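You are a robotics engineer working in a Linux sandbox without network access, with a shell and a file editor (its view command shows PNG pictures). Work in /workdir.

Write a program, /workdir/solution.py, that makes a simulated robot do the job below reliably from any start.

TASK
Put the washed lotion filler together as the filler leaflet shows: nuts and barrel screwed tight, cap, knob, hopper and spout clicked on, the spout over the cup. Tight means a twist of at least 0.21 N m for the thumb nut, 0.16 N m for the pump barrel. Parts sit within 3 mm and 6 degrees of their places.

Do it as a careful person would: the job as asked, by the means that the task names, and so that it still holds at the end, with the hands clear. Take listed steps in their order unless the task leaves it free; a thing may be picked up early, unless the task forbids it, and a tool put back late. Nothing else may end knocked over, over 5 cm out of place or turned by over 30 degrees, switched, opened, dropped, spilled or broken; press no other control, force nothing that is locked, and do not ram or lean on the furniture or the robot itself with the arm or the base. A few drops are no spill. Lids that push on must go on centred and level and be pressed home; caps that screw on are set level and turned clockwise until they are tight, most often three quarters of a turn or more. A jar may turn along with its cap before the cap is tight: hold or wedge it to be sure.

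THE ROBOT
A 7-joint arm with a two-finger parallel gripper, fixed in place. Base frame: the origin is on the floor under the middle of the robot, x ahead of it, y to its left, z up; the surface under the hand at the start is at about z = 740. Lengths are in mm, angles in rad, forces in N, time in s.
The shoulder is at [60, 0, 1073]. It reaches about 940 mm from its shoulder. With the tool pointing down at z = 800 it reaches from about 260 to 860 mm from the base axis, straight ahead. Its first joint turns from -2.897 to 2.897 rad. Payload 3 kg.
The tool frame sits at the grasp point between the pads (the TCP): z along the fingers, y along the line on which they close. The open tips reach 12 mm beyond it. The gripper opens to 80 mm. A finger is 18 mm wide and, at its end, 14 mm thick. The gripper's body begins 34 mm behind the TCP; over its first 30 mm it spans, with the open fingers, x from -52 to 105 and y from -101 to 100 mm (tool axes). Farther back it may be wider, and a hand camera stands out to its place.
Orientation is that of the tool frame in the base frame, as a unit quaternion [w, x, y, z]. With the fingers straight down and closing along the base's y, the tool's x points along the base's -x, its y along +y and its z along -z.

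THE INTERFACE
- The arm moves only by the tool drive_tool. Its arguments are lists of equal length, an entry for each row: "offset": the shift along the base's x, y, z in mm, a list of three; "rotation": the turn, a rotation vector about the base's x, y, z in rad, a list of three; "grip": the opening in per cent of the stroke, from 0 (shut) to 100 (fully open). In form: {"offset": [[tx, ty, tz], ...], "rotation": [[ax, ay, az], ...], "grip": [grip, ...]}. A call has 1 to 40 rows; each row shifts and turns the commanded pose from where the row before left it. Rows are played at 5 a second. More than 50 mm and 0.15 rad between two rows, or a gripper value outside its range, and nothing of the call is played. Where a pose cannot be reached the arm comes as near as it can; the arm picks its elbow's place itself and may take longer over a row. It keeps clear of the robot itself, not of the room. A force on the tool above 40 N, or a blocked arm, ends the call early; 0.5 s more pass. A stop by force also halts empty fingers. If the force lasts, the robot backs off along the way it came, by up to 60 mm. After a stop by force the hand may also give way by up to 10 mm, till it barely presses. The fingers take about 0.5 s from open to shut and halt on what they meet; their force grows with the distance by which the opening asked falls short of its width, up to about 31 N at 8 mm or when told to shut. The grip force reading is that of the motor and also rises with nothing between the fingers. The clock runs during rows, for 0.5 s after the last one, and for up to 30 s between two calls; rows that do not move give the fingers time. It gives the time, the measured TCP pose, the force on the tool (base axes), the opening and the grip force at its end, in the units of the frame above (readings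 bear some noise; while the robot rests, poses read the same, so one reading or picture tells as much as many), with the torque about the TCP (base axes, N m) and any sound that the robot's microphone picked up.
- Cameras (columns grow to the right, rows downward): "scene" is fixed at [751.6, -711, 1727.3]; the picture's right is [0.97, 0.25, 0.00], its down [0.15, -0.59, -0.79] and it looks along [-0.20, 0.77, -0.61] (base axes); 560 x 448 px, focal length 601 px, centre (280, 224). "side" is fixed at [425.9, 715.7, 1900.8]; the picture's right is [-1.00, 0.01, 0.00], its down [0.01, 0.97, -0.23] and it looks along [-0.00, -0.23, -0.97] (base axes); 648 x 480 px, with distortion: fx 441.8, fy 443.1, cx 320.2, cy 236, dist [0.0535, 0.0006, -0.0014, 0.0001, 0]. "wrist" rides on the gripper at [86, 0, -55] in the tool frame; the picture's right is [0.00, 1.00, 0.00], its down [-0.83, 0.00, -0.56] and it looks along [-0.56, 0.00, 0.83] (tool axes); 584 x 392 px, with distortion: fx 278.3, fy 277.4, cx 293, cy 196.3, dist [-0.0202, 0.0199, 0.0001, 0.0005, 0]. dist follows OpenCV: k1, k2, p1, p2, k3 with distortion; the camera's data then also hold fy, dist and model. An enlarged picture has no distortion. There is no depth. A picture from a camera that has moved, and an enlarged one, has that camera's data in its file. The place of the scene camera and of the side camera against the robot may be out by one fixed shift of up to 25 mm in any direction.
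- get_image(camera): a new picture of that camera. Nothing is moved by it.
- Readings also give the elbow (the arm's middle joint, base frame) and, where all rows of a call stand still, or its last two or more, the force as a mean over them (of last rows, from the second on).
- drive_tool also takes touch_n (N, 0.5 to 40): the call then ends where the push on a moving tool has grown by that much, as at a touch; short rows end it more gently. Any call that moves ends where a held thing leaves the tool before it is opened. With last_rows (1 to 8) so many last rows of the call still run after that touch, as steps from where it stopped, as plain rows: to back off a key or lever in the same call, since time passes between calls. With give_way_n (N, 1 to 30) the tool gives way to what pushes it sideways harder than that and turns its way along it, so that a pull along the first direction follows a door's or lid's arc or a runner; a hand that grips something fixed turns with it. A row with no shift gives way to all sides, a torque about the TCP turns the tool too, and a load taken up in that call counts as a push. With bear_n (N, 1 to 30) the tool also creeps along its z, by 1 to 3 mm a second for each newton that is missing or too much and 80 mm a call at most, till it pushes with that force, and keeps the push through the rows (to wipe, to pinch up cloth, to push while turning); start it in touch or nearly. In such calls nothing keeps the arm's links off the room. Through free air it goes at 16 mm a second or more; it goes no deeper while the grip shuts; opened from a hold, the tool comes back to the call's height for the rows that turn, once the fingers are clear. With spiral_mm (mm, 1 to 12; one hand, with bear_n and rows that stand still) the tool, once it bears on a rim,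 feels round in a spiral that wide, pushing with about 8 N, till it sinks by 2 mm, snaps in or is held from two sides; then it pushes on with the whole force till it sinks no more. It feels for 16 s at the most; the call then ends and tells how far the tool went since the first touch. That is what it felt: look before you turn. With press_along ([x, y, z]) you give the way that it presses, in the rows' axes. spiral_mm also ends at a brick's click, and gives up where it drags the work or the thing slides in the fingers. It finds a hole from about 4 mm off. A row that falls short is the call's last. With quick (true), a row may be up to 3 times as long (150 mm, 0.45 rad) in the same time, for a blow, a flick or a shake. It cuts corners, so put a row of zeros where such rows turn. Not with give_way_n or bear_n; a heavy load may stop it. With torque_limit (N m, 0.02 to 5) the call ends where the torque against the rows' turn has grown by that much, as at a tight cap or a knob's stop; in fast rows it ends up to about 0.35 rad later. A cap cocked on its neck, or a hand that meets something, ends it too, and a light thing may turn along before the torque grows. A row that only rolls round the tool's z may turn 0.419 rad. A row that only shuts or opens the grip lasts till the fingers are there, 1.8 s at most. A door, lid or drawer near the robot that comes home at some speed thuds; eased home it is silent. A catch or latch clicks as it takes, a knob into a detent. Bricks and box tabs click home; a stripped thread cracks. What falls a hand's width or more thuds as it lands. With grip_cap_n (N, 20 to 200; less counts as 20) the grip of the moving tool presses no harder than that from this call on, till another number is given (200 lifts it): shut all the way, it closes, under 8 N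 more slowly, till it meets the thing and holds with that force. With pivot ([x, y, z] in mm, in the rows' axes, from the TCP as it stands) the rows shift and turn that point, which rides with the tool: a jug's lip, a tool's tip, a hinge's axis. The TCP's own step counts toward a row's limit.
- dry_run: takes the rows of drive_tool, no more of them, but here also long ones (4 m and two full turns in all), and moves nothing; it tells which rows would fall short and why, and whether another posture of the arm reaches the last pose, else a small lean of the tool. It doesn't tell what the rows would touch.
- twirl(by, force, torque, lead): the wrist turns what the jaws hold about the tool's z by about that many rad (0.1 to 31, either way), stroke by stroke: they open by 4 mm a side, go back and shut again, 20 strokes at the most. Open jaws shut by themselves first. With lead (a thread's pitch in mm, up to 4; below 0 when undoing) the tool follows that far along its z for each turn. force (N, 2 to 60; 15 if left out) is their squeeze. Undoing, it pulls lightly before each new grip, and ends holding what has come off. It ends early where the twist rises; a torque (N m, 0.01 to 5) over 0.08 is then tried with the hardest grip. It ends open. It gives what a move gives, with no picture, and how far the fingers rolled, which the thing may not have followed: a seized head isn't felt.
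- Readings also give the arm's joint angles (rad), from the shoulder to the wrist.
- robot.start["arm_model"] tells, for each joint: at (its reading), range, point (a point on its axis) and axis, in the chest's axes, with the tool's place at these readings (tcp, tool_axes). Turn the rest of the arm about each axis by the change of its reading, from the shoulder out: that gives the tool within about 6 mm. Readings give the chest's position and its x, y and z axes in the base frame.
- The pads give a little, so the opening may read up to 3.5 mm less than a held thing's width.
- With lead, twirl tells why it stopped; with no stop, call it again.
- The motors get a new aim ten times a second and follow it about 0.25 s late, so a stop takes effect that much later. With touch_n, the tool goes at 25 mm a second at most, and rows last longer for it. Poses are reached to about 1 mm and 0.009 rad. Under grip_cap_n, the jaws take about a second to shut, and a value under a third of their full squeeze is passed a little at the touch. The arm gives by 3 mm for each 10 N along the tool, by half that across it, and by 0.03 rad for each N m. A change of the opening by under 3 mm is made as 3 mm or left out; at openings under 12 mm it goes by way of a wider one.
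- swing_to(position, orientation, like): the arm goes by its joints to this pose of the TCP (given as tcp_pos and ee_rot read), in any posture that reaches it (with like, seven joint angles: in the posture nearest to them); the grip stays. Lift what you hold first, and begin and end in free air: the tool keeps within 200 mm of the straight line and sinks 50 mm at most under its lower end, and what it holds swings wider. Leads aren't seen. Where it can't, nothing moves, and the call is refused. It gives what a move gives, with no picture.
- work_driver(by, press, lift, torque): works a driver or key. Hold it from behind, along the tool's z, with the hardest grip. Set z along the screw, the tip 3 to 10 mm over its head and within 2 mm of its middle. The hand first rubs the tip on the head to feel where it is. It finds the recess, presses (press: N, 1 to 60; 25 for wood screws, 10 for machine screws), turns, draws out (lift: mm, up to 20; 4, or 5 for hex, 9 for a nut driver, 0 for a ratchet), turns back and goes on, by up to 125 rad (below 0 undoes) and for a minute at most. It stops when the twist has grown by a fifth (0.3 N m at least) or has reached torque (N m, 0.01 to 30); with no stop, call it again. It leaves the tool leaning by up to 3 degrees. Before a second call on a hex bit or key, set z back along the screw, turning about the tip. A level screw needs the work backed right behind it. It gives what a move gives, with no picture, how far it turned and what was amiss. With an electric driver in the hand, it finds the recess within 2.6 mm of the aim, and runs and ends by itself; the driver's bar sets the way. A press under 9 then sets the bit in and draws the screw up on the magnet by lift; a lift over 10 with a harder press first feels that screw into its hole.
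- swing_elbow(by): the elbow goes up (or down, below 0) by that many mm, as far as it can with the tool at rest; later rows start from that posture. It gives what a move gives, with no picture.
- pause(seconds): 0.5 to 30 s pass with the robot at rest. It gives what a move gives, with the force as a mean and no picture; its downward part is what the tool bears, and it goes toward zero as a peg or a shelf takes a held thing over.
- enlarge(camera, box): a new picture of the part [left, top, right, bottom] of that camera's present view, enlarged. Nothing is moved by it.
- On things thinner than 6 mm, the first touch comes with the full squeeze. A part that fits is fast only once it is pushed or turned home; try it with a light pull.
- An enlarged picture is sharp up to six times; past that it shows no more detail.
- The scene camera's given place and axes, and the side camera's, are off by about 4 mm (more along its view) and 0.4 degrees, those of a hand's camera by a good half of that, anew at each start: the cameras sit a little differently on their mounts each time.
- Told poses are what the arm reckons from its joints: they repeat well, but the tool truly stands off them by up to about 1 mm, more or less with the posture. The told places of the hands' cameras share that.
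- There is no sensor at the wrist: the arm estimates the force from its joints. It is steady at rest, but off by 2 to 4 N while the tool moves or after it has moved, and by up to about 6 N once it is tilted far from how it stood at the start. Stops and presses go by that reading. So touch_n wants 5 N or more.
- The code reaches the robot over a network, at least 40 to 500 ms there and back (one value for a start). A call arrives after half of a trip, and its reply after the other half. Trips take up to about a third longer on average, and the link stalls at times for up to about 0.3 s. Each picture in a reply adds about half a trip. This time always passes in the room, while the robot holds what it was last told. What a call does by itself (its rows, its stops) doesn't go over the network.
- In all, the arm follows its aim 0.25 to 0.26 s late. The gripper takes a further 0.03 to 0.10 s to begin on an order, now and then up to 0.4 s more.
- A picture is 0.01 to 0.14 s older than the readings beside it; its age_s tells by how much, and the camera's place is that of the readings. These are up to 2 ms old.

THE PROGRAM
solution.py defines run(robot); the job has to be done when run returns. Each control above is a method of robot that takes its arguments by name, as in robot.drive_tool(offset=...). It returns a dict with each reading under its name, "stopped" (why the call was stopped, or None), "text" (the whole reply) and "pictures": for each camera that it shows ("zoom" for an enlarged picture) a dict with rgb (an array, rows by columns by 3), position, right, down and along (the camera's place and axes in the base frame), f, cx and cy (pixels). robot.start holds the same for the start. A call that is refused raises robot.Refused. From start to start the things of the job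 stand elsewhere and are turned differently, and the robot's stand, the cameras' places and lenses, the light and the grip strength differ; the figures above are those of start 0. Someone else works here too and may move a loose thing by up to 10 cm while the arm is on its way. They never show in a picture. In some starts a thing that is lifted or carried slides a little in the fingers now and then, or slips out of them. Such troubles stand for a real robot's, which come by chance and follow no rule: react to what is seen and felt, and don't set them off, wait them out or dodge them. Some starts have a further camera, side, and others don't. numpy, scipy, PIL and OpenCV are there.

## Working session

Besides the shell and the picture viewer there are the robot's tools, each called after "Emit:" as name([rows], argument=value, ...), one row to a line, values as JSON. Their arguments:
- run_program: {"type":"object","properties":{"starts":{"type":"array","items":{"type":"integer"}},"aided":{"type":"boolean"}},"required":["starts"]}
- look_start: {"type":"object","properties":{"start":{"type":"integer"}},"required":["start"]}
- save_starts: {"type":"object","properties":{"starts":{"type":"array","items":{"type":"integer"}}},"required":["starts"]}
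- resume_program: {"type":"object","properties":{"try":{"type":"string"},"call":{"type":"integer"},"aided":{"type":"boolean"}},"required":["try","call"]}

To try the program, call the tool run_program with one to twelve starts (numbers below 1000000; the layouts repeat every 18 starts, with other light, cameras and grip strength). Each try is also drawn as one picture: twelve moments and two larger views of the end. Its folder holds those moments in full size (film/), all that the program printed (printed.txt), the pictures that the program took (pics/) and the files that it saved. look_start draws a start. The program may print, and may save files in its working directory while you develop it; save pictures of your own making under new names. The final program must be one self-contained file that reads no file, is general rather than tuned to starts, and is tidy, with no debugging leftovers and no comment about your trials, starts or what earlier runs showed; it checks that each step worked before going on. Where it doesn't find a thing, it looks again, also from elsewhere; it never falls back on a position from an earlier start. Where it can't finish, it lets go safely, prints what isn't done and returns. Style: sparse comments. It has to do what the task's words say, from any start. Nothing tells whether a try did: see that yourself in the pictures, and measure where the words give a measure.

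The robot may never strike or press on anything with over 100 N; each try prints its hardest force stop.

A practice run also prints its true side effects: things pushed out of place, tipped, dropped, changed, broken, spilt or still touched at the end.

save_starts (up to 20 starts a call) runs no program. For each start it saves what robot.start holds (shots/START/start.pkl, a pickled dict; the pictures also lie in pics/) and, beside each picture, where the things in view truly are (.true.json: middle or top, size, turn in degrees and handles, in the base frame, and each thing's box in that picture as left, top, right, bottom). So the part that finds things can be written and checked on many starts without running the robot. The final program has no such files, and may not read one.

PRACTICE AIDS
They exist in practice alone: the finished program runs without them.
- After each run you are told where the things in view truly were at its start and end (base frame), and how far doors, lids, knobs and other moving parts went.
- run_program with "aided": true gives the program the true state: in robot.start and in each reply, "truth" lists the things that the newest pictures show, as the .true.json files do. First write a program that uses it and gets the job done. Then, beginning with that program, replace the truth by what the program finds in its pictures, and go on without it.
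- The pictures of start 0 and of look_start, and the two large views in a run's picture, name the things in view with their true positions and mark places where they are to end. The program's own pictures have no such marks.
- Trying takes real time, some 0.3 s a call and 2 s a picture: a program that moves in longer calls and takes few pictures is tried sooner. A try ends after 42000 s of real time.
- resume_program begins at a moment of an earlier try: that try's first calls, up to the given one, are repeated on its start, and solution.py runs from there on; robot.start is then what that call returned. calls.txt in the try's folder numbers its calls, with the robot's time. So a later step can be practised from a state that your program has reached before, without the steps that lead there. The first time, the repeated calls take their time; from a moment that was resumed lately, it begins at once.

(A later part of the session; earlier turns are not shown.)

```bash
cd /workdir && cat src/70_work.py
```

```text
# ---------------------------------------------------------------- handling

PARTS = ("base", "tray 1", "tray 2", "cover", "gasket", "block", "lid", "knob", "hopper", "barrel", "piston", "cap",
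         "valve 1", "valve 2", "nut 1", "nut 2", "spout", "collar", "cup")
AROUND = np.vstack([np.eye(3), -np.eye(3)])


class Worker:
    def __init__(self, robot):
        self.arm, self.scene = Arm(robot), Scene()
        self.planner = Planner(self.arm, self.scene)
        self.held = self.grasp = self.grip = self.origin = None

    @property
    def load(self):
        return (shape_of(self.held), self.grip) if self.held else None

    # ------------------------------------------------------------ moving

    def holding(self):
        if self.held and self.arm.opening < self.grasp.hold.width - 5:
            self.scene.last[self.held], self.held = self.arm.tool @ self.grip, None
        return bool(self.held)

    def check_grip(self):
        name = self.held
        if name and not self.holding():
            raise Failed(f"the {name} slipped out of the fingers")

    def move(self, path, speed=160.0, **options):
        stopped = len(path) and self.arm.follow(path, speed, **options)
        self.check_grip()
        if stopped:
            raise Failed(f"the arm stopped on its way: {stopped}")

    def travel(self, goal, opening=None):
        """Up, across and gently down. The fingers open or shut only on the way across."""
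        arm = self.arm
        opening = arm.asked if opening is None else opening
        self.planner.shunned.append(goal)
        up, over, down = self.planner.route(goal, max(opening, arm.opening), self.load)
        self.move(up, rest=0)
        arm.asked = opening
        self.move(over)
        self.move(down, 25.0, touch_n=15)
        shift, turn = arm.miss(goal)
        log('travel', goal[:3, 3], 'tops', over[[0, -1], 2, 3].round(), 'miss', np.linalg.norm([shift, turn], axis=1) * [1, 100], 'astray', round(arm.astray))  #dev
        if np.linalg.norm(shift) > 6 or np.linalg.norm(turn) > 0.05:
            raise Failed("the arm did not get where it was to go")
        self.planner.shunned.pop()

    def stand_clear(self):
        """Raise the empty hand well above the parts, and bring the elbow back up."""
        arm = self.arm
        azimuth = bearing(arm.tool[:3, 3])
        self.travel(pose(heading(azimuth) * 560 + EZ * (TABLE + 340), fingers_down(azimuth)))
        posture = arm.chain.solve(arm.tool[None])[0][0]
        if np.abs(posture - arm.joints).max() > 0.15:
            arm.call("swing_to", position=arm.reading["tcp_pos"], orientation=arm.reading["ee_rot"], like=posture.tolist())

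    # ------------------------------------------------------------ looking

    def picture(self, points, margin=8.0):
        view = self.arm.picture((points[:, None] + margin * AROUND).reshape(-1, 3))
        view.loads = [self.load] if self.held else []
        return view

    def station(self, azimuth):
        self.travel(pose(heading(azimuth) * 660 + EZ * (TABLE + 360), fingers_down(azimuth + np.pi / 2, -0.6)), 80)

    def calibrate(self):
        arm = self.arm
        for azimuth in (0.4, 0.0, 0.8):
            self.station(azimuth)
            views = []
            for opening in (80, 55, 30):
                arm.grip(opening)
                views.append(arm.picture(apply(arm.tool, pad_shape(opening + 16).edges[:, None, :3] + 8 * AROUND).reshape(-1, 3)))
            score = calibrate(arm.mount, views)
            log('calibrated', (inv(arm.told) @ arm.mount)[:3, 3], f'{score:.2f}')  #dev
            if score > 0.5:
                return
            arm.mount[:] = arm.told
        raise Failed("the camera does not see the finger pads")

    def survey(self, shift=0.0):
        """Look over the whole table from above; tells where each loose part may be that is not where it was."""
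        scene, views = self.scene, []
        azimuths = np.radians(np.linspace(-45, 100, 12) + shift)
        for azimuth in azimuths[::1 if bearing(self.arm.tool[:3, 3]) < azimuths.mean() else -1]:
            self.station(azimuth)
            views.append(self.arm.picture(box=np.tile(self.arm.lens.size, 2) * [0.175, 0.175, 0.825, 0.825]))
        if scene.built and scene.follow_base(views) < 0.5:
            apart = Scene()
            apart.find(["base"], views)
            scene.move_base(apart.places.get("base", scene.places["base"]))
        stray = []
        for name in PARTS:
            if name not in scene.places:
                stray.append(name)
            elif name not in (*scene.built, *FIXTURES) and not (name == "base" and scene.built):
                fit = scene.locate(name, scene.places[name], views)
                scene.places[name] = fit.T
                stray += [name] * int(fit.score < 0.65)
        leads = scene.find(stray, views)
        log('survey: stray', stray if len(stray) < 9 else len(stray), 'missing', [n for n in stray if n not in scene.places], *[f'{n} {show(scene.places[n])}' for n in stray if n in scene.places and len(stray) < 9])  #dev
        return leads

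    def look_round(self, name):
        """Views of a part from up to three sides, with the fingers higher than it could stand."""
        points, views = self.scene.cloud([name]), []
        foot = np.r_[points[:, :2].mean(axis=0), points[:, 2].min()]
        tall = min(np.ptp(shape_of(name).skin, axis=0).max(), 135)
        for yaws in np.split(bearing(foot) - self.arm.chain.range[6].mean() + np.linspace(-2.3, 2.3, 12), 3):
            tools = [backed(pose(foot, fingers_down(yaw, lean)), tall + back)
                     for back in (45, 100, 160) for lean in (0, 0.3, -0.3) for yaw in yaws]
            merit = self.planner.merits(tools, 80, [name], watch=points[::7], need=12) * np.repeat([1, 0.7, 0.5], 12)
            if merit.any():
                self.travel(tools[int(np.argmax(merit))], 80)
                views.append(self.picture(points, 25))
        return views

    def examine(self, name, leads):
        """Find out from close by at which of the leads a part is and how it lies; gives the views that show it."""
        scene, best, shown, tried = self.scene, Fit(None, 0.58, 0.0), [], [np.zeros(3)]
        for T in leads:
            middle = apply(T, shape_of(name).middle)
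            if best.score < 0.72 and len(tried) < 6 and np.linalg.norm(np.array(tried) - middle, axis=1).min() > 10:
                tried.append(middle)
                scene.places[name] = T
                scene.last.setdefault(name, T)
                views = self.look_round(name)
                fit = scene.identify(name, T, views)
                log('  examine', name, T[:3, 3], len(views), 'views:', show(fit.T), f'score {fit.score:.2f} seen {fit.seen:.2f}'); record('fit', name, fit.T, views); tell(kind_of(name))  #dev
                if fit.score > best.score:
                    best, shown = fit, views
        scene.places.pop(name, None)
        if shown:
            scene.places[name] = best.T
        return shown

    def sight(self, name, views):
        """Fit a loose part again from close by."""
        old = self.scene.places[name]
        fit = self.scene.locate(name, old, views, sag=1.5)
        T = fit.T
        if SYMMETRY[kind_of(name)] > 2 and T[:3, 2] @ old[:3, 2] > 0:
            T = pose(T[:3, 3], rot(swing(old[:3, 2], T[:3, 2])) @ old[:3, :3])
        log('  sight', name, show(T), 'moved', T[:3, 3] - old[:3, 3], f'score {fit.score:.2f} seen {fit.seen:.2f}'); record('fit', name, T, views)  #dev
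        if judge(shape_of(name), T, views[-1:], self.scene.others(name, "rails")).score < 0.55:
            raise Failed(f"the {name} is not where it was")
        self.scene.places[name] = T
        change = inv(old) @ T
        return np.linalg.norm(change[:3, 3]) < 8 and np.linalg.norm(rotvec(change[:3, :3])) < 0.2

    def weigh_up(self):
        """Measure how the held part sits in the fingers, where it may have slid."""
        shape = shape_of(self.held)
        view = self.picture(apply(self.arm.tool @ self.grip, shape.skin), 12)
        view.loads, tool = [], view.tool

        def fit_from(slide, tip, slack):
            T = shifted(turned(tool @ self.grip, tool[:3, 1] * tip, tool[:3, 3]), -EZ * slide)
            return fit_shape(shape, T, [view], slack, reach=(5, 3, 1.5, 0.8, 0.5), axes=tool[:3, :3], centre=tool[:3, 3])

        roll = 0.05 if self.held in ("spout", "cover") else 0.01
        fit = fit_from(0, 0, (2, 1, 1, roll, 0.04, roll))
        if fit.score < 0.72:
            others = [fit_from(slide, tip, (3, 1, 3, 2 * roll, 0.1, 2 * roll)) for slide in (0, 4, 8, 13) for tip in (0, -0.12, 0.12, -0.3, 0.3)]
            fit = max([fit] + [other for other in others if other.score > fit.score + 0.03], key=lambda fit: fit.score)
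        change = inv(tool) @ fit.T @ inv(self.grip)
        log('  in hand', self.held, change[:3, 3], rotvec(change[:3, :3]) * 100, f'score {fit.score:.2f} seen {fit.seen:.2f}'); record('hand', self.held, fit.T, [view])  #dev
        if fit.score < 0.45:
            raise Failed(f"the {self.held} does not sit in the fingers as it should")
        self.grip = inv(tool) @ fit.T

    def aim_at(self, site, spin):
        """Hold the part beside its seat so that the camera sees where it enters, and measure the target there."""
        arm, scene, target = self.arm, self.scene, site.target
        shape, T, wide = shape_of(target), scene.places[target], self.held in STRIPS
        entries = apply(site.at(scene, site.rise), [(x, 0, 0) for x in ((-STUD_X, STUD_X) if wide else (0,))])
        radius = 14 if wide else min(shape_of(self.held).skin[:, 0].max(), 27) + 6
        tool = site.at(scene, site.rise) @ spin @ inv(self.grip)
        ways = [heading(bearing(tool[:3, 1]) + k * np.pi / 4) for k in range(8)]
        offsets = np.array([d + z * EZ for d in [0 * EX] + [r * way for r in (38, 72, 110) for way in ways] for z in (20, 50)])
        merit = self.planner.merits([shifted(tool, d) for d in offsets], arm.opening, rises=(30, 60, 90, 120), load=self.load, need=8)
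        for k in np.flatnonzero(merit):
            view = arm.preview(shifted(tool, offsets[k]))
            view.loads = [self.load]
            trace = Trace(view, shape, T, scene.others(target, *FIXTURES))
            near = np.linalg.norm(apply(T, trace.points)[:, None] - entries, axis=2) < radius + 6
            merit[k] = merit[k] ** 0.3 * (np.sqrt(trace.weight @ near).sum() + 0.01) / (1 + np.linalg.norm(offsets[k]) / 300)
        if not merit.any():
            raise Failed(f"there is no room to look at the {target}")
        first = offsets[np.argmax(merit)]
        second = offsets[np.argmax(merit * np.minimum(np.linalg.norm(offsets - first, axis=1), 90))]
        views = []
        for offset in (first, second):
            self.travel(shifted(tool, offset))
            views.append(self.picture(entries, radius + 12))

        def measure():
            slack, others = (2, 2, 1, 0, 0, 0.01 * wide), scene.others(target, *FIXTURES)
            return fit_shape(shape, scene.places[target], views, slack, others, hop=2.5)

        fit = measure()
        if fit.score < 0.75:
            scene.follow_base(views)
            fit = measure()
        log('  target', target, first.round(), second.round(), 'moved', fit.T[:3, 3] - T[:3, 3], f'yaw {np.degrees(bearing(fit.T[:3, 0])):.2f} score {fit.score:.2f} seen {fit.seen:.2f}'); record('fit', target, fit.T, views)  #dev
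        if fit.score < 0.58:
            raise Failed(f"the {target} is not where it was")
        scene.places[target] = fit.T

    # ------------------------------------------------------------ taking and leaving

    def take(self, name, grasp):
        """Grip a loose part; tells False if it lies so differently that the hold has to be chosen anew."""
        arm, scene, hold = self.arm, self.scene, grasp.hold
        views = []
        for back in (75, 34):
            near = backed(scene.places[name] @ grasp.spin @ hold.T, back)
            self.move([near], 25.0, touch_n=12) if views else self.travel(near, grasp.opening)
            views.append(self.picture(scene.cloud([name])))
            if not self.sight(name, views):
                self.move([backed(arm.aim, 75 - back)])
                return False
        T = scene.places[name] @ grasp.spin
        tool = T @ hold.T
        way = tool[:3, 2]
        arm.trim(backed(tool, 28), way, tool[:3, 1] if name in STRIPS else way)
        left = np.clip(arm.miss(tool)[0] @ way, 24, 32)
        touched = arm.lower(np.clip(28, left - 1, left + 0.5), 10, way)
        if np.linalg.norm(arm.miss(tool)[0]) > (3 if touched else 4.5):
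            self.planner.shunned.append(tool)
            arm.unload()
            self.move([backed(tool, 75)], 60.0)
            raise Failed(f"the fingers met something beside the {name}")
        arm.grip(0)
        off = apply(inv(arm.tool), tool[:3, 3])
        log('  gripped', name, arm.opening, arm.reading['grasp_force'], 'off', off, arm.force)  #dev
        if not -4.5 < arm.opening - hold.width < 2:
            gripped = arm.opening
            arm.grip(grasp.opening)
            self.move([backed(tool, 75)], 60.0)
            raise Failed(f"the fingers shut to {gripped:.0f} mm on the {name}")
        self.held, self.grasp, self.grip = name, grasp, shifted(inv(hold.T), off * [1, 0, 1])
        self.origin = scene.places.pop(name) @ grasp.spin, grasp
        return True

    def let_go(self):
        arm = self.arm
        arm.unload()
        self.scene.places[self.held] = arm.tool @ self.grip
        self.held = None
        arm.grip(self.grasp.opening)
        self.move([backed(arm.aim, 75)], 60.0)

    def put_back(self):
        """Put the held part down by feel, the same side up as it was taken: at a free spot, or else where it was."""
        place, self.grasp = self.origin
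        tool, skin = place @ inv(self.grip), apply(place, shape_of(self.held).skin)
        foot = np.r_[skin[:, :2].mean(axis=0), skin[:, 2].min()]
        spots = self.scene.free_spots(self.held, np.linalg.norm((skin - foot)[:, :2], axis=1).max() + 8)
        tools = [shifted(turned(tool, EZ * k * np.pi / 6, foot), spot - foot + EZ * 10) for spot in spots for k in range(12)]
        merit = self.planner.merits(tools, self.grasp.opening, rises=(40,), backs=(35, 75), load=self.load, need=6)
        tool = tools[int(np.argmax(merit))] if merit.any() else tool
        self.travel(shifted(tool, EZ * 35))
        self.arm.trim(shifted(tool, EZ * 25))
        self.put_down_here()

    def put_down_here(self):
        self.arm.lower(apply(self.arm.tool @ self.grip, shape_of(self.held).skin)[:, 2].min() - TABLE + 3, 7, step=2.5)
        self.let_go()

    def sink(self, site, spin):
        """Lower the held part into a site by feel; tells whether it got there."""
        arm = self.arm

        def gap():
            self.check_grip()
            return (arm.tool @ self.grip)[2, 3] - site.at(self.scene, site.rest)[2, 3]

        tool = site.at(self.scene, site.rise + 4) @ spin @ inv(self.grip)
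        arm.trim(tool, idle=unit(tool[:3, 1] * [1, 1, 0]) if self.held in STRIPS else EZ)
        for attempt, touch in enumerate((7, 12, 12)):
            if attempt == 2 and site.target:
                arm.rows([], rest=3, bear_n=9, spiral_mm=3)
                arm.aim = arm.tool
            if not arm.lower(gap() - 4 * (not site.fall), touch) and not site.fall:
                arm.lower(gap() + 3, touch, step=1.5)
            log(f'  sink gap {gap():.2f}', 'off', (arm.tool @ self.grip)[:2, 3] - site.at(self.scene)[:2, 3], arm.force)  #dev
            if gap() < 1.6:
                return True
        arm.unload()
        self.move([shifted(arm.aim, EZ * (site.rise - site.rest - gap() + 15))], 40.0)
        return False

    def set_down(self, site, grasp):
        """Bring the held part to rest in a site, still in the fingers."""
        for _ in range(3):
            if site.target:
                self.aim_at(site, grasp.spin)
            self.travel(site.at(self.scene, site.rise + 20) @ grasp.spin @ inv(self.grip))
            self.weigh_up()
            if self.sink(site, grasp.spin):
                self.grasp = grasp
                return
        raise Failed(f"the {self.held} does not go in")

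    def drag_near(self, name):
        """Pull a strip that lies out of reach closer by its near end; tells whether that could be tried."""
        arm, T = self.arm, self.scene.places[name]
        end = -np.sign(T[:3, 0] @ T[:3, 3])
        options = [(hold, spin) for along in (60, -60, 85, -85, 100, -100) for hold in top_holds(name, along)
                   for spin in spins_of(name, T) if (spin @ hold.T)[0, 3] * end > 0]
        merit, opened = self.planner.rate([T @ spin @ hold.T for hold, spin in options], [hold.openings for hold, _ in options],
                                          [name], backs=(35, 75))
        best = np.argmax(merit * [hold.merit for hold, _ in options])
        if not merit[best] or np.linalg.norm(T[:2, 3]) < 780:
            return False
        if self.take(name, Grasp(*options[best], opened[best])):
            self.move([shifted(arm.aim, EZ * 7)], 20.0)
            self.move([shifted(arm.aim, unit(T[:3, 0] * [1, 1, 0]) * end * 70)], 25.0, touch_n=14)
            arm.lower(10, 7, step=1.5)
            self.let_go()
        return True

    # ------------------------------------------------------------ fastening

    def press(self, most):
        """Push down bit by bit until a snap is heard or that force is reached."""
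        arm = self.arm
        clicks = arm.clicks
        arm.rows([], rest=3)
        start, top, force = arm.force, arm.tool[2, 3], np.zeros(3)
        inward = -unit(arm.tool[:3, 3] * [1, 1, 0])
        for _ in range(24):
            if arm.clicks > clicks or force[2] > most or top - arm.tool[2, 3] > 4:
                break
            stopped = arm.rows([-1.2 * EZ + 0.28 * force * [1, 1, 0] + 0.36 * inward * (force[2] > 1.5)], rest=2)
            force = arm.force - start
            if stopped:
                break
        log(f'  pressed {top - arm.tool[2, 3]:.1f}', force, 'snap' * (arm.clicks > clicks))  #dev
        arm.unload()

    def push_home(self, name, seat, height, opening):
        """Press a part down with the fingertips, if there is room for that."""
        arm, point = self.arm, apply(seat.at(self.scene), EZ * height)
        tools = [pose(point - R @ [9 * np.sign(lean), 0, 12], R) for lean in (0, -0.7, 0.7, -0.85, 0.85, -1, 1)
                 for R in (fingers_down(yaw, lean) for yaw in np.arange(24) * np.pi / 12)]
        own = apply(self.scene.places[name], shape_of(name).skin)
        own = own[own[:, 2] > point[2] + 8]
        tools = [shifted(tool, EZ * 4) for tool in tools if HAND_BOXES.distance(apply(inv(tool), own)) > 4
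                 and finger_boxes(opening).distance(apply(inv(tool), own)) > 1]
        merit = self.planner.merits(tools, opening, [name], seat.target, rises=(8,), backs=(30, 60))
        if not merit.any():
            return
        tool = tools[int(np.argmax(merit))]
        self.travel(backed(tool, 60), opening)
        self.move([shifted(tool, EZ * 6)], 25.0, touch_n=12)
        arm.trim(shifted(tool, EZ * 2))
        clicks = arm.clicks
        arm.lower(10, 6, step=1.5)
        log(f'  tips touch {arm.tool[2, 3] - tool[2, 3] + 4:.1f}', tool[:3, 2])  #dev
        if arm.clicks == clicks:
            self.press(32)
        arm.unload()
        self.move([shifted(arm.aim, EZ * 5), backed(shifted(arm.aim, EZ * 5), 60)], 60.0)
        if arm.clicks == clicks:
            self.planner.shunned.append(tool)

    def screw_tight(self, name, seat, pitch, torque):
        """Turn a part in strokes, within the widest sector in which the hand has room, until it is tight."""
        arm, hold = self.arm, holds(kind_of(name))[0]
        opening, bottom = hold.width + 16, seat.at(self.scene)[:3, 3]
        centre = np.r_[bottom[:2], self.scene.places[name][2, 3] + hold.T[2, 3]]
        yaws = bearing(bottom) - arm.chain.range[6].mean() - np.arange(-2.4, 2.41, 0.1)
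        tools = [pose(centre, fingers_down(yaw)) for yaw in yaws]
        free = self.planner.merits(tools, opening + 4, [name], seat.target, rises=(bottom[2] - self.scene.places[name][2, 3],), backs=(40,)) > 0.25
        runs = [list(run) for good, run in itertools.groupby(range(len(yaws)), free.__getitem__) if good]
        sector = max(runs, key=len, default=[])
        if len(sector) < 7:
            raise Failed(f"there is no room to turn the {name}")
        spare = max(len(sector) - 19, 2) // 2
        first, stroke = tools[sector[spare]], yaws[sector[spare]] - yaws[sector[-1 - spare]]
        log('  sector', len(sector), 'stroke', round(stroke, 2))  #dev
        self.travel(backed(first, 45), opening)
        arm.trim(backed(first, 28))
        if arm.lower(28, 10):
            raise Failed(f"the fingers met something beside the {name}")
        rolled = 0.0
        while rolled < 2 * np.pi * (seat.rest / pitch + 2.5):
            q0 = arm.joints[6]  #dev
            stopped = arm.call("twirl", by=stroke, force=15, torque=torque, lead=pitch)
            rolled += float(arm.reading.get("fingers rolled", 0.0))
            log(f'  twirl rolled {rolled:.1f} dq7 {arm.joints[6] - q0:.2f}', arm.tool[:3, 3] - centre, arm.reading.get('strokes'))  #dev
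            if stopped:
                break
            arm.asked = opening
            down = min(rolled * pitch / (2 * np.pi), centre[2] - hold.T[2, 3] - bottom[2] + 0.5)
            self.move([shifted(first, -EZ * down)])
        arm.asked = opening
        self.move([backed(arm.tool, 75)], 60.0)
        if not stopped or "twist" not in stopped:
            raise Failed(f"the {name} did not come tight: {stopped}")
        self.scene.places[name] = seat.at(self.scene)
```

```bash
cd /workdir && cat src/60_plan.py
```

```text
# ---------------------------------------------------------------- room to move

ROOMY = 25.0


class Boxes:
    def __init__(self, rows):
        low, high = (np.array([row[k] for row in rows], float) for k in (0, 1))
        middle, half = (low + high) / 2, (high - low) / 2
        axes = rot([EY * (row[2] if len(row) > 2 else 0.0) for row in rows]).swapaxes(1, 2)
        signs = np.array(list(itertools.product((-1, 1), repeat=3)))
        self.corners = (middle[:, None] + (signs * half[:, None]) @ axes).reshape(-1, 3)
        self.low, self.high = self.corners.min(axis=0)[:, None] - ROOMY, self.corners.max(axis=0)[:, None] + ROOMY
        self.axes, self.middle, self.half = axes, axes @ middle[..., None], half[..., None]

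    def distance(self, points, T=np.eye(4)):
        """The least distance of the points from the boxes laid at the pose T, up to ROOMY."""
        local = T[:3, :3].T @ points.T - (T[:3, 3] @ T[:3, :3])[:, None]
        local = local[:, np.all((local > self.low) & (local < self.high), axis=0)]
        d = np.abs(self.axes @ local - self.middle) - self.half
        return float((np.sqrt((np.maximum(d, 0) ** 2).sum(axis=1)) + np.minimum(d.max(axis=1), 0)).min(initial=ROOMY))


HAND_BOXES = Boxes(HAND)


def least(values, need):
    """The least of the values, or minus infinity as soon as one is less than is needed."""
    lowest = ROOMY
    for value in values:
        if value < need:
            return -np.inf
        lowest = min(lowest, value)
    return lowest


@functools.lru_cache(None)
def finger_boxes(opening, solid=False):
    """Both fingers at an opening; if solid, with the gap between them filled."""
    rows = [((a[0], 0 if solid else a[1] + opening / 2, a[2]), (b[0], b[1] + opening / 2, b[2])) for a, b in FINGER]
    return Boxes(rows + [((a[0], -b[1], a[2]), (b[0], -a[1], b[2])) for a, b in rows])


# ---------------------------------------------------------------- holds

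TOP_LEANS = (0, -0.2, 0.2, -0.33, 0.33, -0.46, 0.46, -0.6, 0.6)
SIDE_LEANS = (0.72, 0.82, 0.95, 1.1, 1.3, 1.57, 1.85, 2.2, 2.4, 2.65)
# For holds from the top: the width between the pads, and the heights of the grasp point, the best first.
TOP = {"block": (50, 22, 28), "valve": (12, 32.5), "gasket": (50, 9), "cover": (28.2, 24.8), "nut": (29.4, 15, 19.5),
       "barrel": (38, 86, 95), "piston": (10, 128), "cap": (45, 18, 21), "collar": (24, 18), "knob": (32, 21, 25.5),
       "cup": (52, 22, 25), "hopper": (58, 102, 110), "lid": (18, 28)}
# The same for holds from the side, and for those by a rim.
SIDE = {"valve": (12, 21), "nut": (29.4, 11, 8), "barrel": (38, 62, 45, 78, 28), "piston": (10, 40, 70), "cap": (45, 9, 6, 12),
        "collar": (24, 8, 5, 11), "knob": (32, 17.5, 14), "cup": (52, 11, 7, 15), "hopper": (58, 70, 88, 54), "lid": (18, 22),
        "spout": (24, 19)}
RIM = {"valve": (22.6, 4.5), "lid": (59, 8.5)}
TUBE = pose(EZ * 62.1, rot(EX * np.pi / 2))
# How much wider than a part the fingers may open beside it, and the merit of that.
PLAY = ((12, 1.0), (7, 0.7), (4.5, 0.4))


class Hold:
    """The tool's pose in a part's frame, the width between the pads there, and the openings to come and go with."""

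    def __init__(self, T, width, openings, merit):
        self.T, self.width, self.openings, self.merit = T, width, openings, merit
        self.can_press = np.linalg.norm(T[:2, 3]) < 15


class Grasp:
    """A hold as it is taken at one place: with the part's turn about its axis, and with one opening."""

    def __init__(self, hold, spin, opening):
        self.hold, self.spin, self.opening = hold, spin, opening


def fitting(kind, width, tools, merit):
    """Holds at those of the tool poses that the hand can take without meeting the part itself."""
    found = []
    for T in tools:
        skin = apply(inv(T), SHAPES[kind].skin)
        swept = np.vstack([skin + EZ * back for back in range(0, 61, 12)])
        openings = [(width + play, share) for play, share in PLAY if finger_boxes(width + play).distance(swept) > 1.5]
        if openings and HAND_BOXES.distance(swept) > 3 and finger_boxes(width).distance(skin) > -1.5:
            found.append(Hold(T, width, openings, merit))
    return found


def top_holds(kind, along=0.0, merit=1.0):
    width, *heights = (50, 13) if kind == "cover" and along else TOP[kind]
    found = []
    for rank, height in enumerate(heights):
        tools = [pose([along, 0, height - 12 + 12 * np.cos(lean) + 9 * abs(np.sin(lean))], fingers_down(spin, lean))
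                 for lean in TOP_LEANS for spin in ((0, np.pi) if kind == "cover" else (0,))]
        found += fitting(kind, width, tools, merit * 0.6 ** rank)
    return found


def from_side(height, back, spins, leans):
    """Tool poses at a round bar along z, the camera on either side."""
    return [backed(pose(EZ * height, fingers_down(spin + turn, side * lean)), back)
            for spin in spins for lean in leans for side, turn in ((1, 0), (-1, np.pi))]


@functools.lru_cache(None)
def holds(kind):
    """All the ways to hold a part, but for turns that leave it looking the same; straight from the top first."""
    found = top_holds(kind) if kind in TOP else []
    for along in {"block": (-18, 18), "gasket": (-25, 25, -45, 45, -65, 65)}.get(kind, ()):
        found += top_holds(kind, along, 0.65 - abs(along) / 200)
    spins = 0.1 + np.r_[np.arange(12) * np.pi / 6, -0.2, np.pi - 0.2] if kind == "spout" else (0,)
    for table, merit in ((SIDE, 0.9), (RIM, 0.5)):
        width, *heights = table.get(kind, (0,))
        for rank, height in enumerate(heights):
            for back, share in ((6, 1.0), (8, 0.6)) if width < 35 else ((0, 1.0), (6, 0.7)):
                found += fitting(kind, width, from_side(height, back, spins, SIDE_LEANS), (merit - 0.1 * rank) * share)
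    for along, merit in ((20, 0.5), (32, 0.5), (50, 0.4)) if kind == "spout" else ():
        above = from_side(along, -3, -np.pi / 2 + np.array([0, -0.3, 0.3]), np.pi / 2 + np.r_[TOP_LEANS, -0.8, 0.8])
        flat = from_side(along, 7, (0, np.pi), np.pi / 2 + np.array([-0.4, -0.1, 0.2]))
        found += fitting(kind, 9, TUBE @ np.array(above), merit) + fitting(kind, 9, TUBE @ np.array(flat), 0.6 * merit)
    return found


def spins_of(kind, T):
    """The turns about its own axis that leave a part looking the same; the first has its y level."""
    count = SYMMETRY[kind]
    first = np.arctan2(T[2, 1], T[2, 0]) if count > 2 else 0.0
    return np.array([pose(R=rot(EZ * (first + 2 * np.pi * k / count))) for k in range(count)])


def ease(tools):
    """From 1 for fingers straight down to 0 for poses that put the hand into the table."""
    tilt = np.arccos(np.clip(-tools[..., 2, 2], -1, 1))
    lowest = (tools[..., 2, :3] @ HAND_BOXES.corners.T).min(axis=-1) + tools[..., 2, 3]
    return (1 - 0.45 * tilt) * (1 - 0.6 * np.abs(tools[..., 2, 1])) * (tilt < 1.4) * (lowest > TABLE + 6)


class Site:
    """A place where a part is taken or left.

    The part enters it at the height rise and is let go at the height rest: once it touches, or else
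    in the air if it is to fall. The pose is in the frame of the target, if there is one. Where the
    part is to be pressed on, it is best held near its axis. If need be, the fingers may brush what
    lies beside a part that is taken. Where the part topples, the plan ends at the cost still to go.
    """

    def __init__(self, local, target=None, rise=10.0, rest=0.0, fall=False, press=False, brush=False, to_go=np.inf):
        self.local, self.target, self.rise, self.rest = local, target, rise, rest
        self.fall, self.press, self.brush, self.to_go = fall, press, brush, to_go

    def at(self, scene, height=0.0):
        return shifted(scene.places[self.target] @ self.local if self.target else self.local, EZ * height)


class Planner:
    """Chooses holds and ways that have room."""

    def __init__(self, arm, scene):
        self.arm, self.chain, self.scene = arm, arm.chain, scene
        self.shunned = []

    def points(self, skip, near):
        """Points on everything but the named parts, and those of them that the hand can meet at the given places."""
        points = np.vstack([self.scene.cloud(name for name in self.scene.places if name not in skip), self.scene.fence])
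        return points, points[np.all((points > near.min(axis=0) - 220) & (points < near.max(axis=0) + 220), axis=1)]

    def hand_room(self, tool, close, known, load=None):
        """The clearance of the hand and its load; it counts threefold from what is known exactly."""
        room = min(HAND_BOXES.distance(close, tool), 3 * HAND_BOXES.distance(known, tool),
                   apply(tool, HAND_BOXES.corners)[:, 2].min() - TRAY)
        if load is not None:
            shape, T = load[0], tool @ load[1]
            inner = apply(inv(T), np.vstack([close, known]))
            inner = inner[np.all(np.abs(inner - shape.middle) < np.ptp(shape.skin, axis=0) / 2 + ROOMY, axis=1)]
            room = min(room, shape.distance(inner).min() if len(inner) else ROOMY, apply(T, shape.skin)[:, 2].min() - TRAY)
        return room

    def finger_room(self, tool, points, fingers):
        tips = apply(tool, fingers.corners)
        return min(fingers.distance(points, tool), 3 * (tips[:, 2] - self.scene.floor(tips)).min())

    def arm_room(self, joints, points):
        """The clearance of the wrist and forearm in each posture."""
        room = np.full(len(joints), ROOMY)
        for starts, ends, radius in self.chain.links(joints):
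            lowest = np.minimum(starts[:, 2], ends[:, 2]) - radius - 4
            room = np.minimum(room, lowest - TRAY - 4)
            tall = points[points[:, 2] > lowest.min(initial=9999) - ROOMY].T
            for k, (a, b) in enumerate(zip(starts, ends) if tall.size else ()):
                d = tall - a[:, None]
                d -= np.outer(b - a, np.clip((b - a) @ d / max((b - a) @ (b - a), 1e-6), 0, 1))
                room[k] = min(room[k], np.sqrt((d * d).sum(axis=0).min()) - radius - 4)
        return room

    def rate(self, tools, openings, skip=(), target=None, rises=(), backs=(), watch=None, load=None, brush=False, need=3):
        """The merit of each tool pose with the poses above and behind it that lead there (0 if it won't do), and its opening.

        Each pose has a list of openings to choose from, with their merits.
        """
        tools = np.array(tools)
        merit, opened = ease(tools) * (self.chain.stretch(tools) < 720), np.zeros(len(tools))
        points, close = self.points((*skip, target), tools[:, :3, 3])
        known, ways, rooms = self.scene.cloud([target]), {}, {}
        around = np.vstack([close, known])
        around = around[np.all((around > tools[:, :3, 3].min(axis=0) - 150) & (around < tools[:, :3, 3].max(axis=0) + 150), axis=1)]
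        for k in np.flatnonzero(merit):
            way = [tools[k]] + [shifted(tools[k], EZ * d) for d in rises] + [backed(tools[k], d) for d in backs]
            rooms[k] = least((self.hand_room(tool, close, known, load) for tool in way), need)
            best = 0.0
            for opening, share in openings[k] if rooms[k] > 0 else ():
                if share > best:
                    room = least((self.finger_room(tool, around, finger_boxes(round(opening))) for tool in way), -2 if brush else 0.8)
                    share *= np.interp(room, (-2.1, -2, 0.7, 0.8, 4), (0, 0.03, 0.12, 0.36, 1))
                    best, opened[k] = max((best, opened[k]), (share, opening))
            merit[k] *= best
            if best:
                ways[k] = np.array(way)
        if not ways:
            return merit, opened
        joints, reach = self.chain.solve(np.concatenate(list(ways.values())))
        for (k, way), q, slack in zip(ways.items(), np.split(joints, len(ways)), reach.reshape(len(ways), -1).min(axis=1)):
            room = min(rooms[k], self.arm_room(q, np.vstack([points, known])).min()) if slack > 0 else 0
            merit[k] *= (room >= 3) * min(room / 15, 1) * min(0.3 + 2 * slack, 1) * (1 - 0.02 * abs(q[0, 6]))
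            if watch is not None and merit[k]:
                merit[k] *= 0.3 + 0.7 * self.scene.visible(watch, (way[-1] @ self.arm.mount)[:3, 3], skip)
            for bad in self.shunned:
                between = inv(bad) @ way
                if np.linalg.norm(between[:, :3, 3], axis=1).min() < 15 and np.linalg.norm(rotvec(between[0, :3, :3])) < 0.35:
                    merit[k] *= 0.4
        return merit, opened

    def merits(self, tools, opening, *args, **options):
        return self.rate(tools, [[(opening, 1.0)]] * len(tools), *args, **options)[0] if tools else np.zeros(0)

    def grade(self, name, site, options):
        """The merit and the best grasp for each of the holds at a site."""
        T = site.at(self.scene, site.rest)
        spins = spins_of(kind_of(name), T)
        merit, opened = (a.reshape(len(options), -1) for a in self.rate(
            np.concatenate([T @ spins @ hold.T for hold in options]), [hold.openings for hold in options for _ in spins],
            [name], site.target, (site.rise - site.rest + 20,), (25, 50, 75), apply(T, shape_of(name).edges[::5, :3]),
            brush=site.brush))
        merit[[site.press and not hold.can_press for hold in options]] *= 0.3
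        return merit.max(axis=1), [Grasp(hold, spins[k], row[k]) for hold, k, row in zip(options, merit.argmax(axis=1), opened)]

    def stopovers(self, name, seat):
        """Sites where a part can be left for a new hold; a fallen one may be left at a tilt to topple towards upright."""
        kind, shape, now, sites = kind_of(name), shape_of(name), tilt_of(self.scene.places[name]), []

        def spread(T, **options):
            radius = np.linalg.norm(apply(T, shape.skin)[:, :2], axis=1).max() + 10 * bool(options)
            return [Site(pose(spot, rot(EZ * k * np.pi / 6)) @ T, **options)
                    for spot in self.scene.free_spots(name, radius) for k in range(1 if abs(T[2, 2]) > 0.99 else 12)]

        for pattern in () if kind in STRIPS else patterns(kind, True) + patterns(kind, False):
            tilt = tilt_of(pattern.rest)
            if tilt < max(2.6, now + 0.3) and (tilt > 0.3 or kind != "spout"):
                sites += spread(pattern.rest)
        for tilt in (0.35, 0.55, 0.7, 0.95, 1.65, 1.85) if seat and kind not in STRIPS and len(patterns(kind, True)) == 1 else ():
            T = turned(pose(-shape.middle), EY * tilt, np.zeros(3))
            after = tilt_of(shape.rested(T, 0.0))
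            if after < now - 0.7:
                T = shifted(T, -EZ * apply(T, shape.skin)[:, 2].min())
                sites += spread(T, rest=4.0, fall=True, to_go=8 + 12 * after + 10 * abs(tilt - after))
        if kind == "spout" and seat:
            sites += [Site(turned(seat.local, EZ * k * np.pi / 6), seat.target, seat.rise, seat.rest + 2, fall=True)
                      for k in range(-1, 8)]
        return sites

    def next_move(self, name, seat):
        """The next move of a part towards its seat, or without a seat to any free place, and the merit of the whole way.

        The cheapest chain of sites is taken with hopeful merits, which are checked until all on it are true ones.
        """
        kind, options = kind_of(name), holds(kind_of(name))
        sites = [Site(self.scene.places[name], rise=15.0, brush=True)] + [seat] * bool(seat) + self.stopovers(name, seat)
        to_go = np.array([0.0 if site is seat else site.to_go if seat or not k else 3 - 3 * site.local[2, 2]
                          for k, site in enumerate(sites)])
        tools, worth = np.array([hold.T for hold in options]), np.array([hold.merit for hold in options])
        places = [site.at(self.scene, site.rest) for site in sites]
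        merit = np.array([ease(T @ spins_of(kind, T)[:, None] @ tools).max(axis=0) for T in places])
        merit[1:] *= 0.75
        links, grasps = np.array([(worth * row * merit).max(axis=1) for row in merit]), {}
        while True:
            cost = np.where(to_go[:, None] < np.inf, np.inf, 4 + 1 / np.maximum(links, 1e-9))
            totals = [to_go]
            for _ in range(4):
                totals.append(np.minimum((cost + totals[-1]).min(axis=1), totals[-1]))
            if totals[-1][0] > 250:
                log('plan', name, 'merit 0.00 seat None')  #dev
                return 0.0, None
            chain = [0]
            for total in totals[-2::-1]:
                if len(chain) == 1 or to_go[chain[-1]] == np.inf:
                    chain.append(int(np.argmin(cost[chain[-1]] + total)))
            legs = [(a, b, np.argsort(-worth * merit[a] * merit[b], kind="stable")) for a, b in zip(chain, chain[1:])]
            unsure = [(site, order) for a, b, order in legs for site in (a, b) if (site, order[0]) not in grasps]
            if not unsure:
                break
            site, order = min(unsure, key=lambda pair: pair[0])
            batch = [k for k in order[:12] if (site, k) not in grasps][:4 if SYMMETRY[kind] > 2 else 12]
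            merit[site, batch], found = self.grade(name, sites[site], [options[k] for k in batch])
            grasps.update(zip(((site, k) for k in batch), found))
            links[site] = links[:, site] = (worth * merit[site] * merit).max(axis=1)
        goal, k = chain[1], legs[0][2][0]
        log('plan', name, f'merit {1 / (totals[-1][0] - 4):.2f}', 'seat' if sites[goal] is seat else f'via {sites[goal].target} ' + show(places[goal]), (options[k].T[:3, 3], round(float(np.arccos(-options[k].T[2, 2])), 2), [float(grasps[s, k].opening - options[k].width) for s in (0, goal)], [round(float(links[a, b]), 2) for a, b, _ in legs]))  #dev
        return 1 / (totals[-1][0] - 4), (grasps[0, k], sites[goal], grasps[goal, k])

    def obstacles(self, name, site, movable):
        """The fewest of the movable parts that keep the hand from a good hold on a part at a site."""
        T, options = site.at(self.scene, site.rest), holds(kind_of(name))
        spins = spins_of(kind_of(name), T)
        tools = np.concatenate([T @ spins @ hold.T for hold in options])
        chosen = np.argsort(-ease(tools) * np.repeat([hold.merit for hold in options], len(spins)))[:120]
        openings = [options[k // len(spins)].openings for k in chosen]
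        near = [other for other in movable if other != name and np.linalg.norm(self.scene.places[other][:2, 3] - T[:2, 3]) < 260]
        free, *singly = (self.rate(tools[chosen], openings, {name, *near} - {kept}, site.target, backs=(25, 50, 75))[0]
                         for kept in [None] + near)
        blocks = np.reshape(singly, (len(near), len(chosen))) < 0.45 * free
        return list(itertools.compress(near, blocks[:, np.argmax(free * 0.3 ** blocks.sum(axis=0))]))

    def route(self, goal, opening, load):
        """The lowest way to the goal that has room, in three legs: up, across and down."""
        chain, start, fingers = self.chain, self.arm.tool, finger_boxes(round(opening), True)
        first, last = chain.angles(start, self.arm.joints), chain.angles(goal, chain.solve(goal[None])[0][0])
        a, b = start[:3, 3], goal[:3, 3]
        span = np.linalg.norm((b - a)[:2])
        t = np.linspace(0, 1, int(max(span / 15, np.abs(last - first).max() / 0.1)) + 3)[:, None]
        bulge = np.abs(np.sin(np.pi * t)) ** 0.6
        line = (a + t * (b - a)) * [1, 1, 0]
        radius = np.linalg.norm(line, axis=1, keepdims=True)
        stretch = max(700, chain.stretch(start), chain.stretch(goal))
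        points, _ = self.points((), line)

        def clear(way, need):
            rooms = (min(self.hand_room(tool, points, points[:0], load), self.finger_room(tool, points, fingers)) for tool in way)
            return least(rooms, need) > 0

        lowest = max(min(a[2], b[2]), TABLE + 165 if load is None and span > 60 else 0)
        for height in np.arange(lowest, max(lowest + 1, 1200), 20):
            tops = np.maximum([a[2], b[2]], height)
            up, down = (np.array([shifted(T, EZ * d) for d in np.linspace(0, top - T[2, 3], int((top - T[2, 3]) / 20 + 1.95))])
                        for T, top in zip((start, goal), tops))
            up, down = chain.draw_in(up, stretch), chain.draw_in(down, stretch)
            aside = [tool for leg in (up, down) for tool in leg if np.linalg.norm(tool[:2, 3] - leg[0, :2, 3]) > 3]
            for upright, pull in ((0, 0), (0, 40), (1, 0), (1, 50), (1, 120)) if clear(aside, 3) else ():
                way = np.tile(np.eye(4), (len(t), 1, 1))
                way[:, :3, 3] = unit(line) * np.maximum(radius - pull * bulge, min(radius[0], radius[-1], 430))
                way[:, 2, 3] = np.linspace(*tops, len(t))
                angles = first + t * (last - first)
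                azimuth = chain.azimuth(way)[:, None]
                angles[:, :1] += azimuth - azimuth[0] - t * (azimuth[-1] - azimuth[0])
                angles[:, 1:] *= 1 - upright * bulge
                way[:, :3, :3] = Rotation.from_euler("ZYX", angles).as_matrix() @ FLIP
                joints, reach = chain.solve(chain.draw_in(way, stretch))
                if reach[1:].min() > -0.06 and np.abs(np.diff(joints, axis=0)).max() < 0.45:
                    if clear(way, 17) and self.arm_room(joints, points).min() > 17:
                        return up[1:], way[1:], down[-2::-1]
                    break
        raise Failed("there is no way with room")
```

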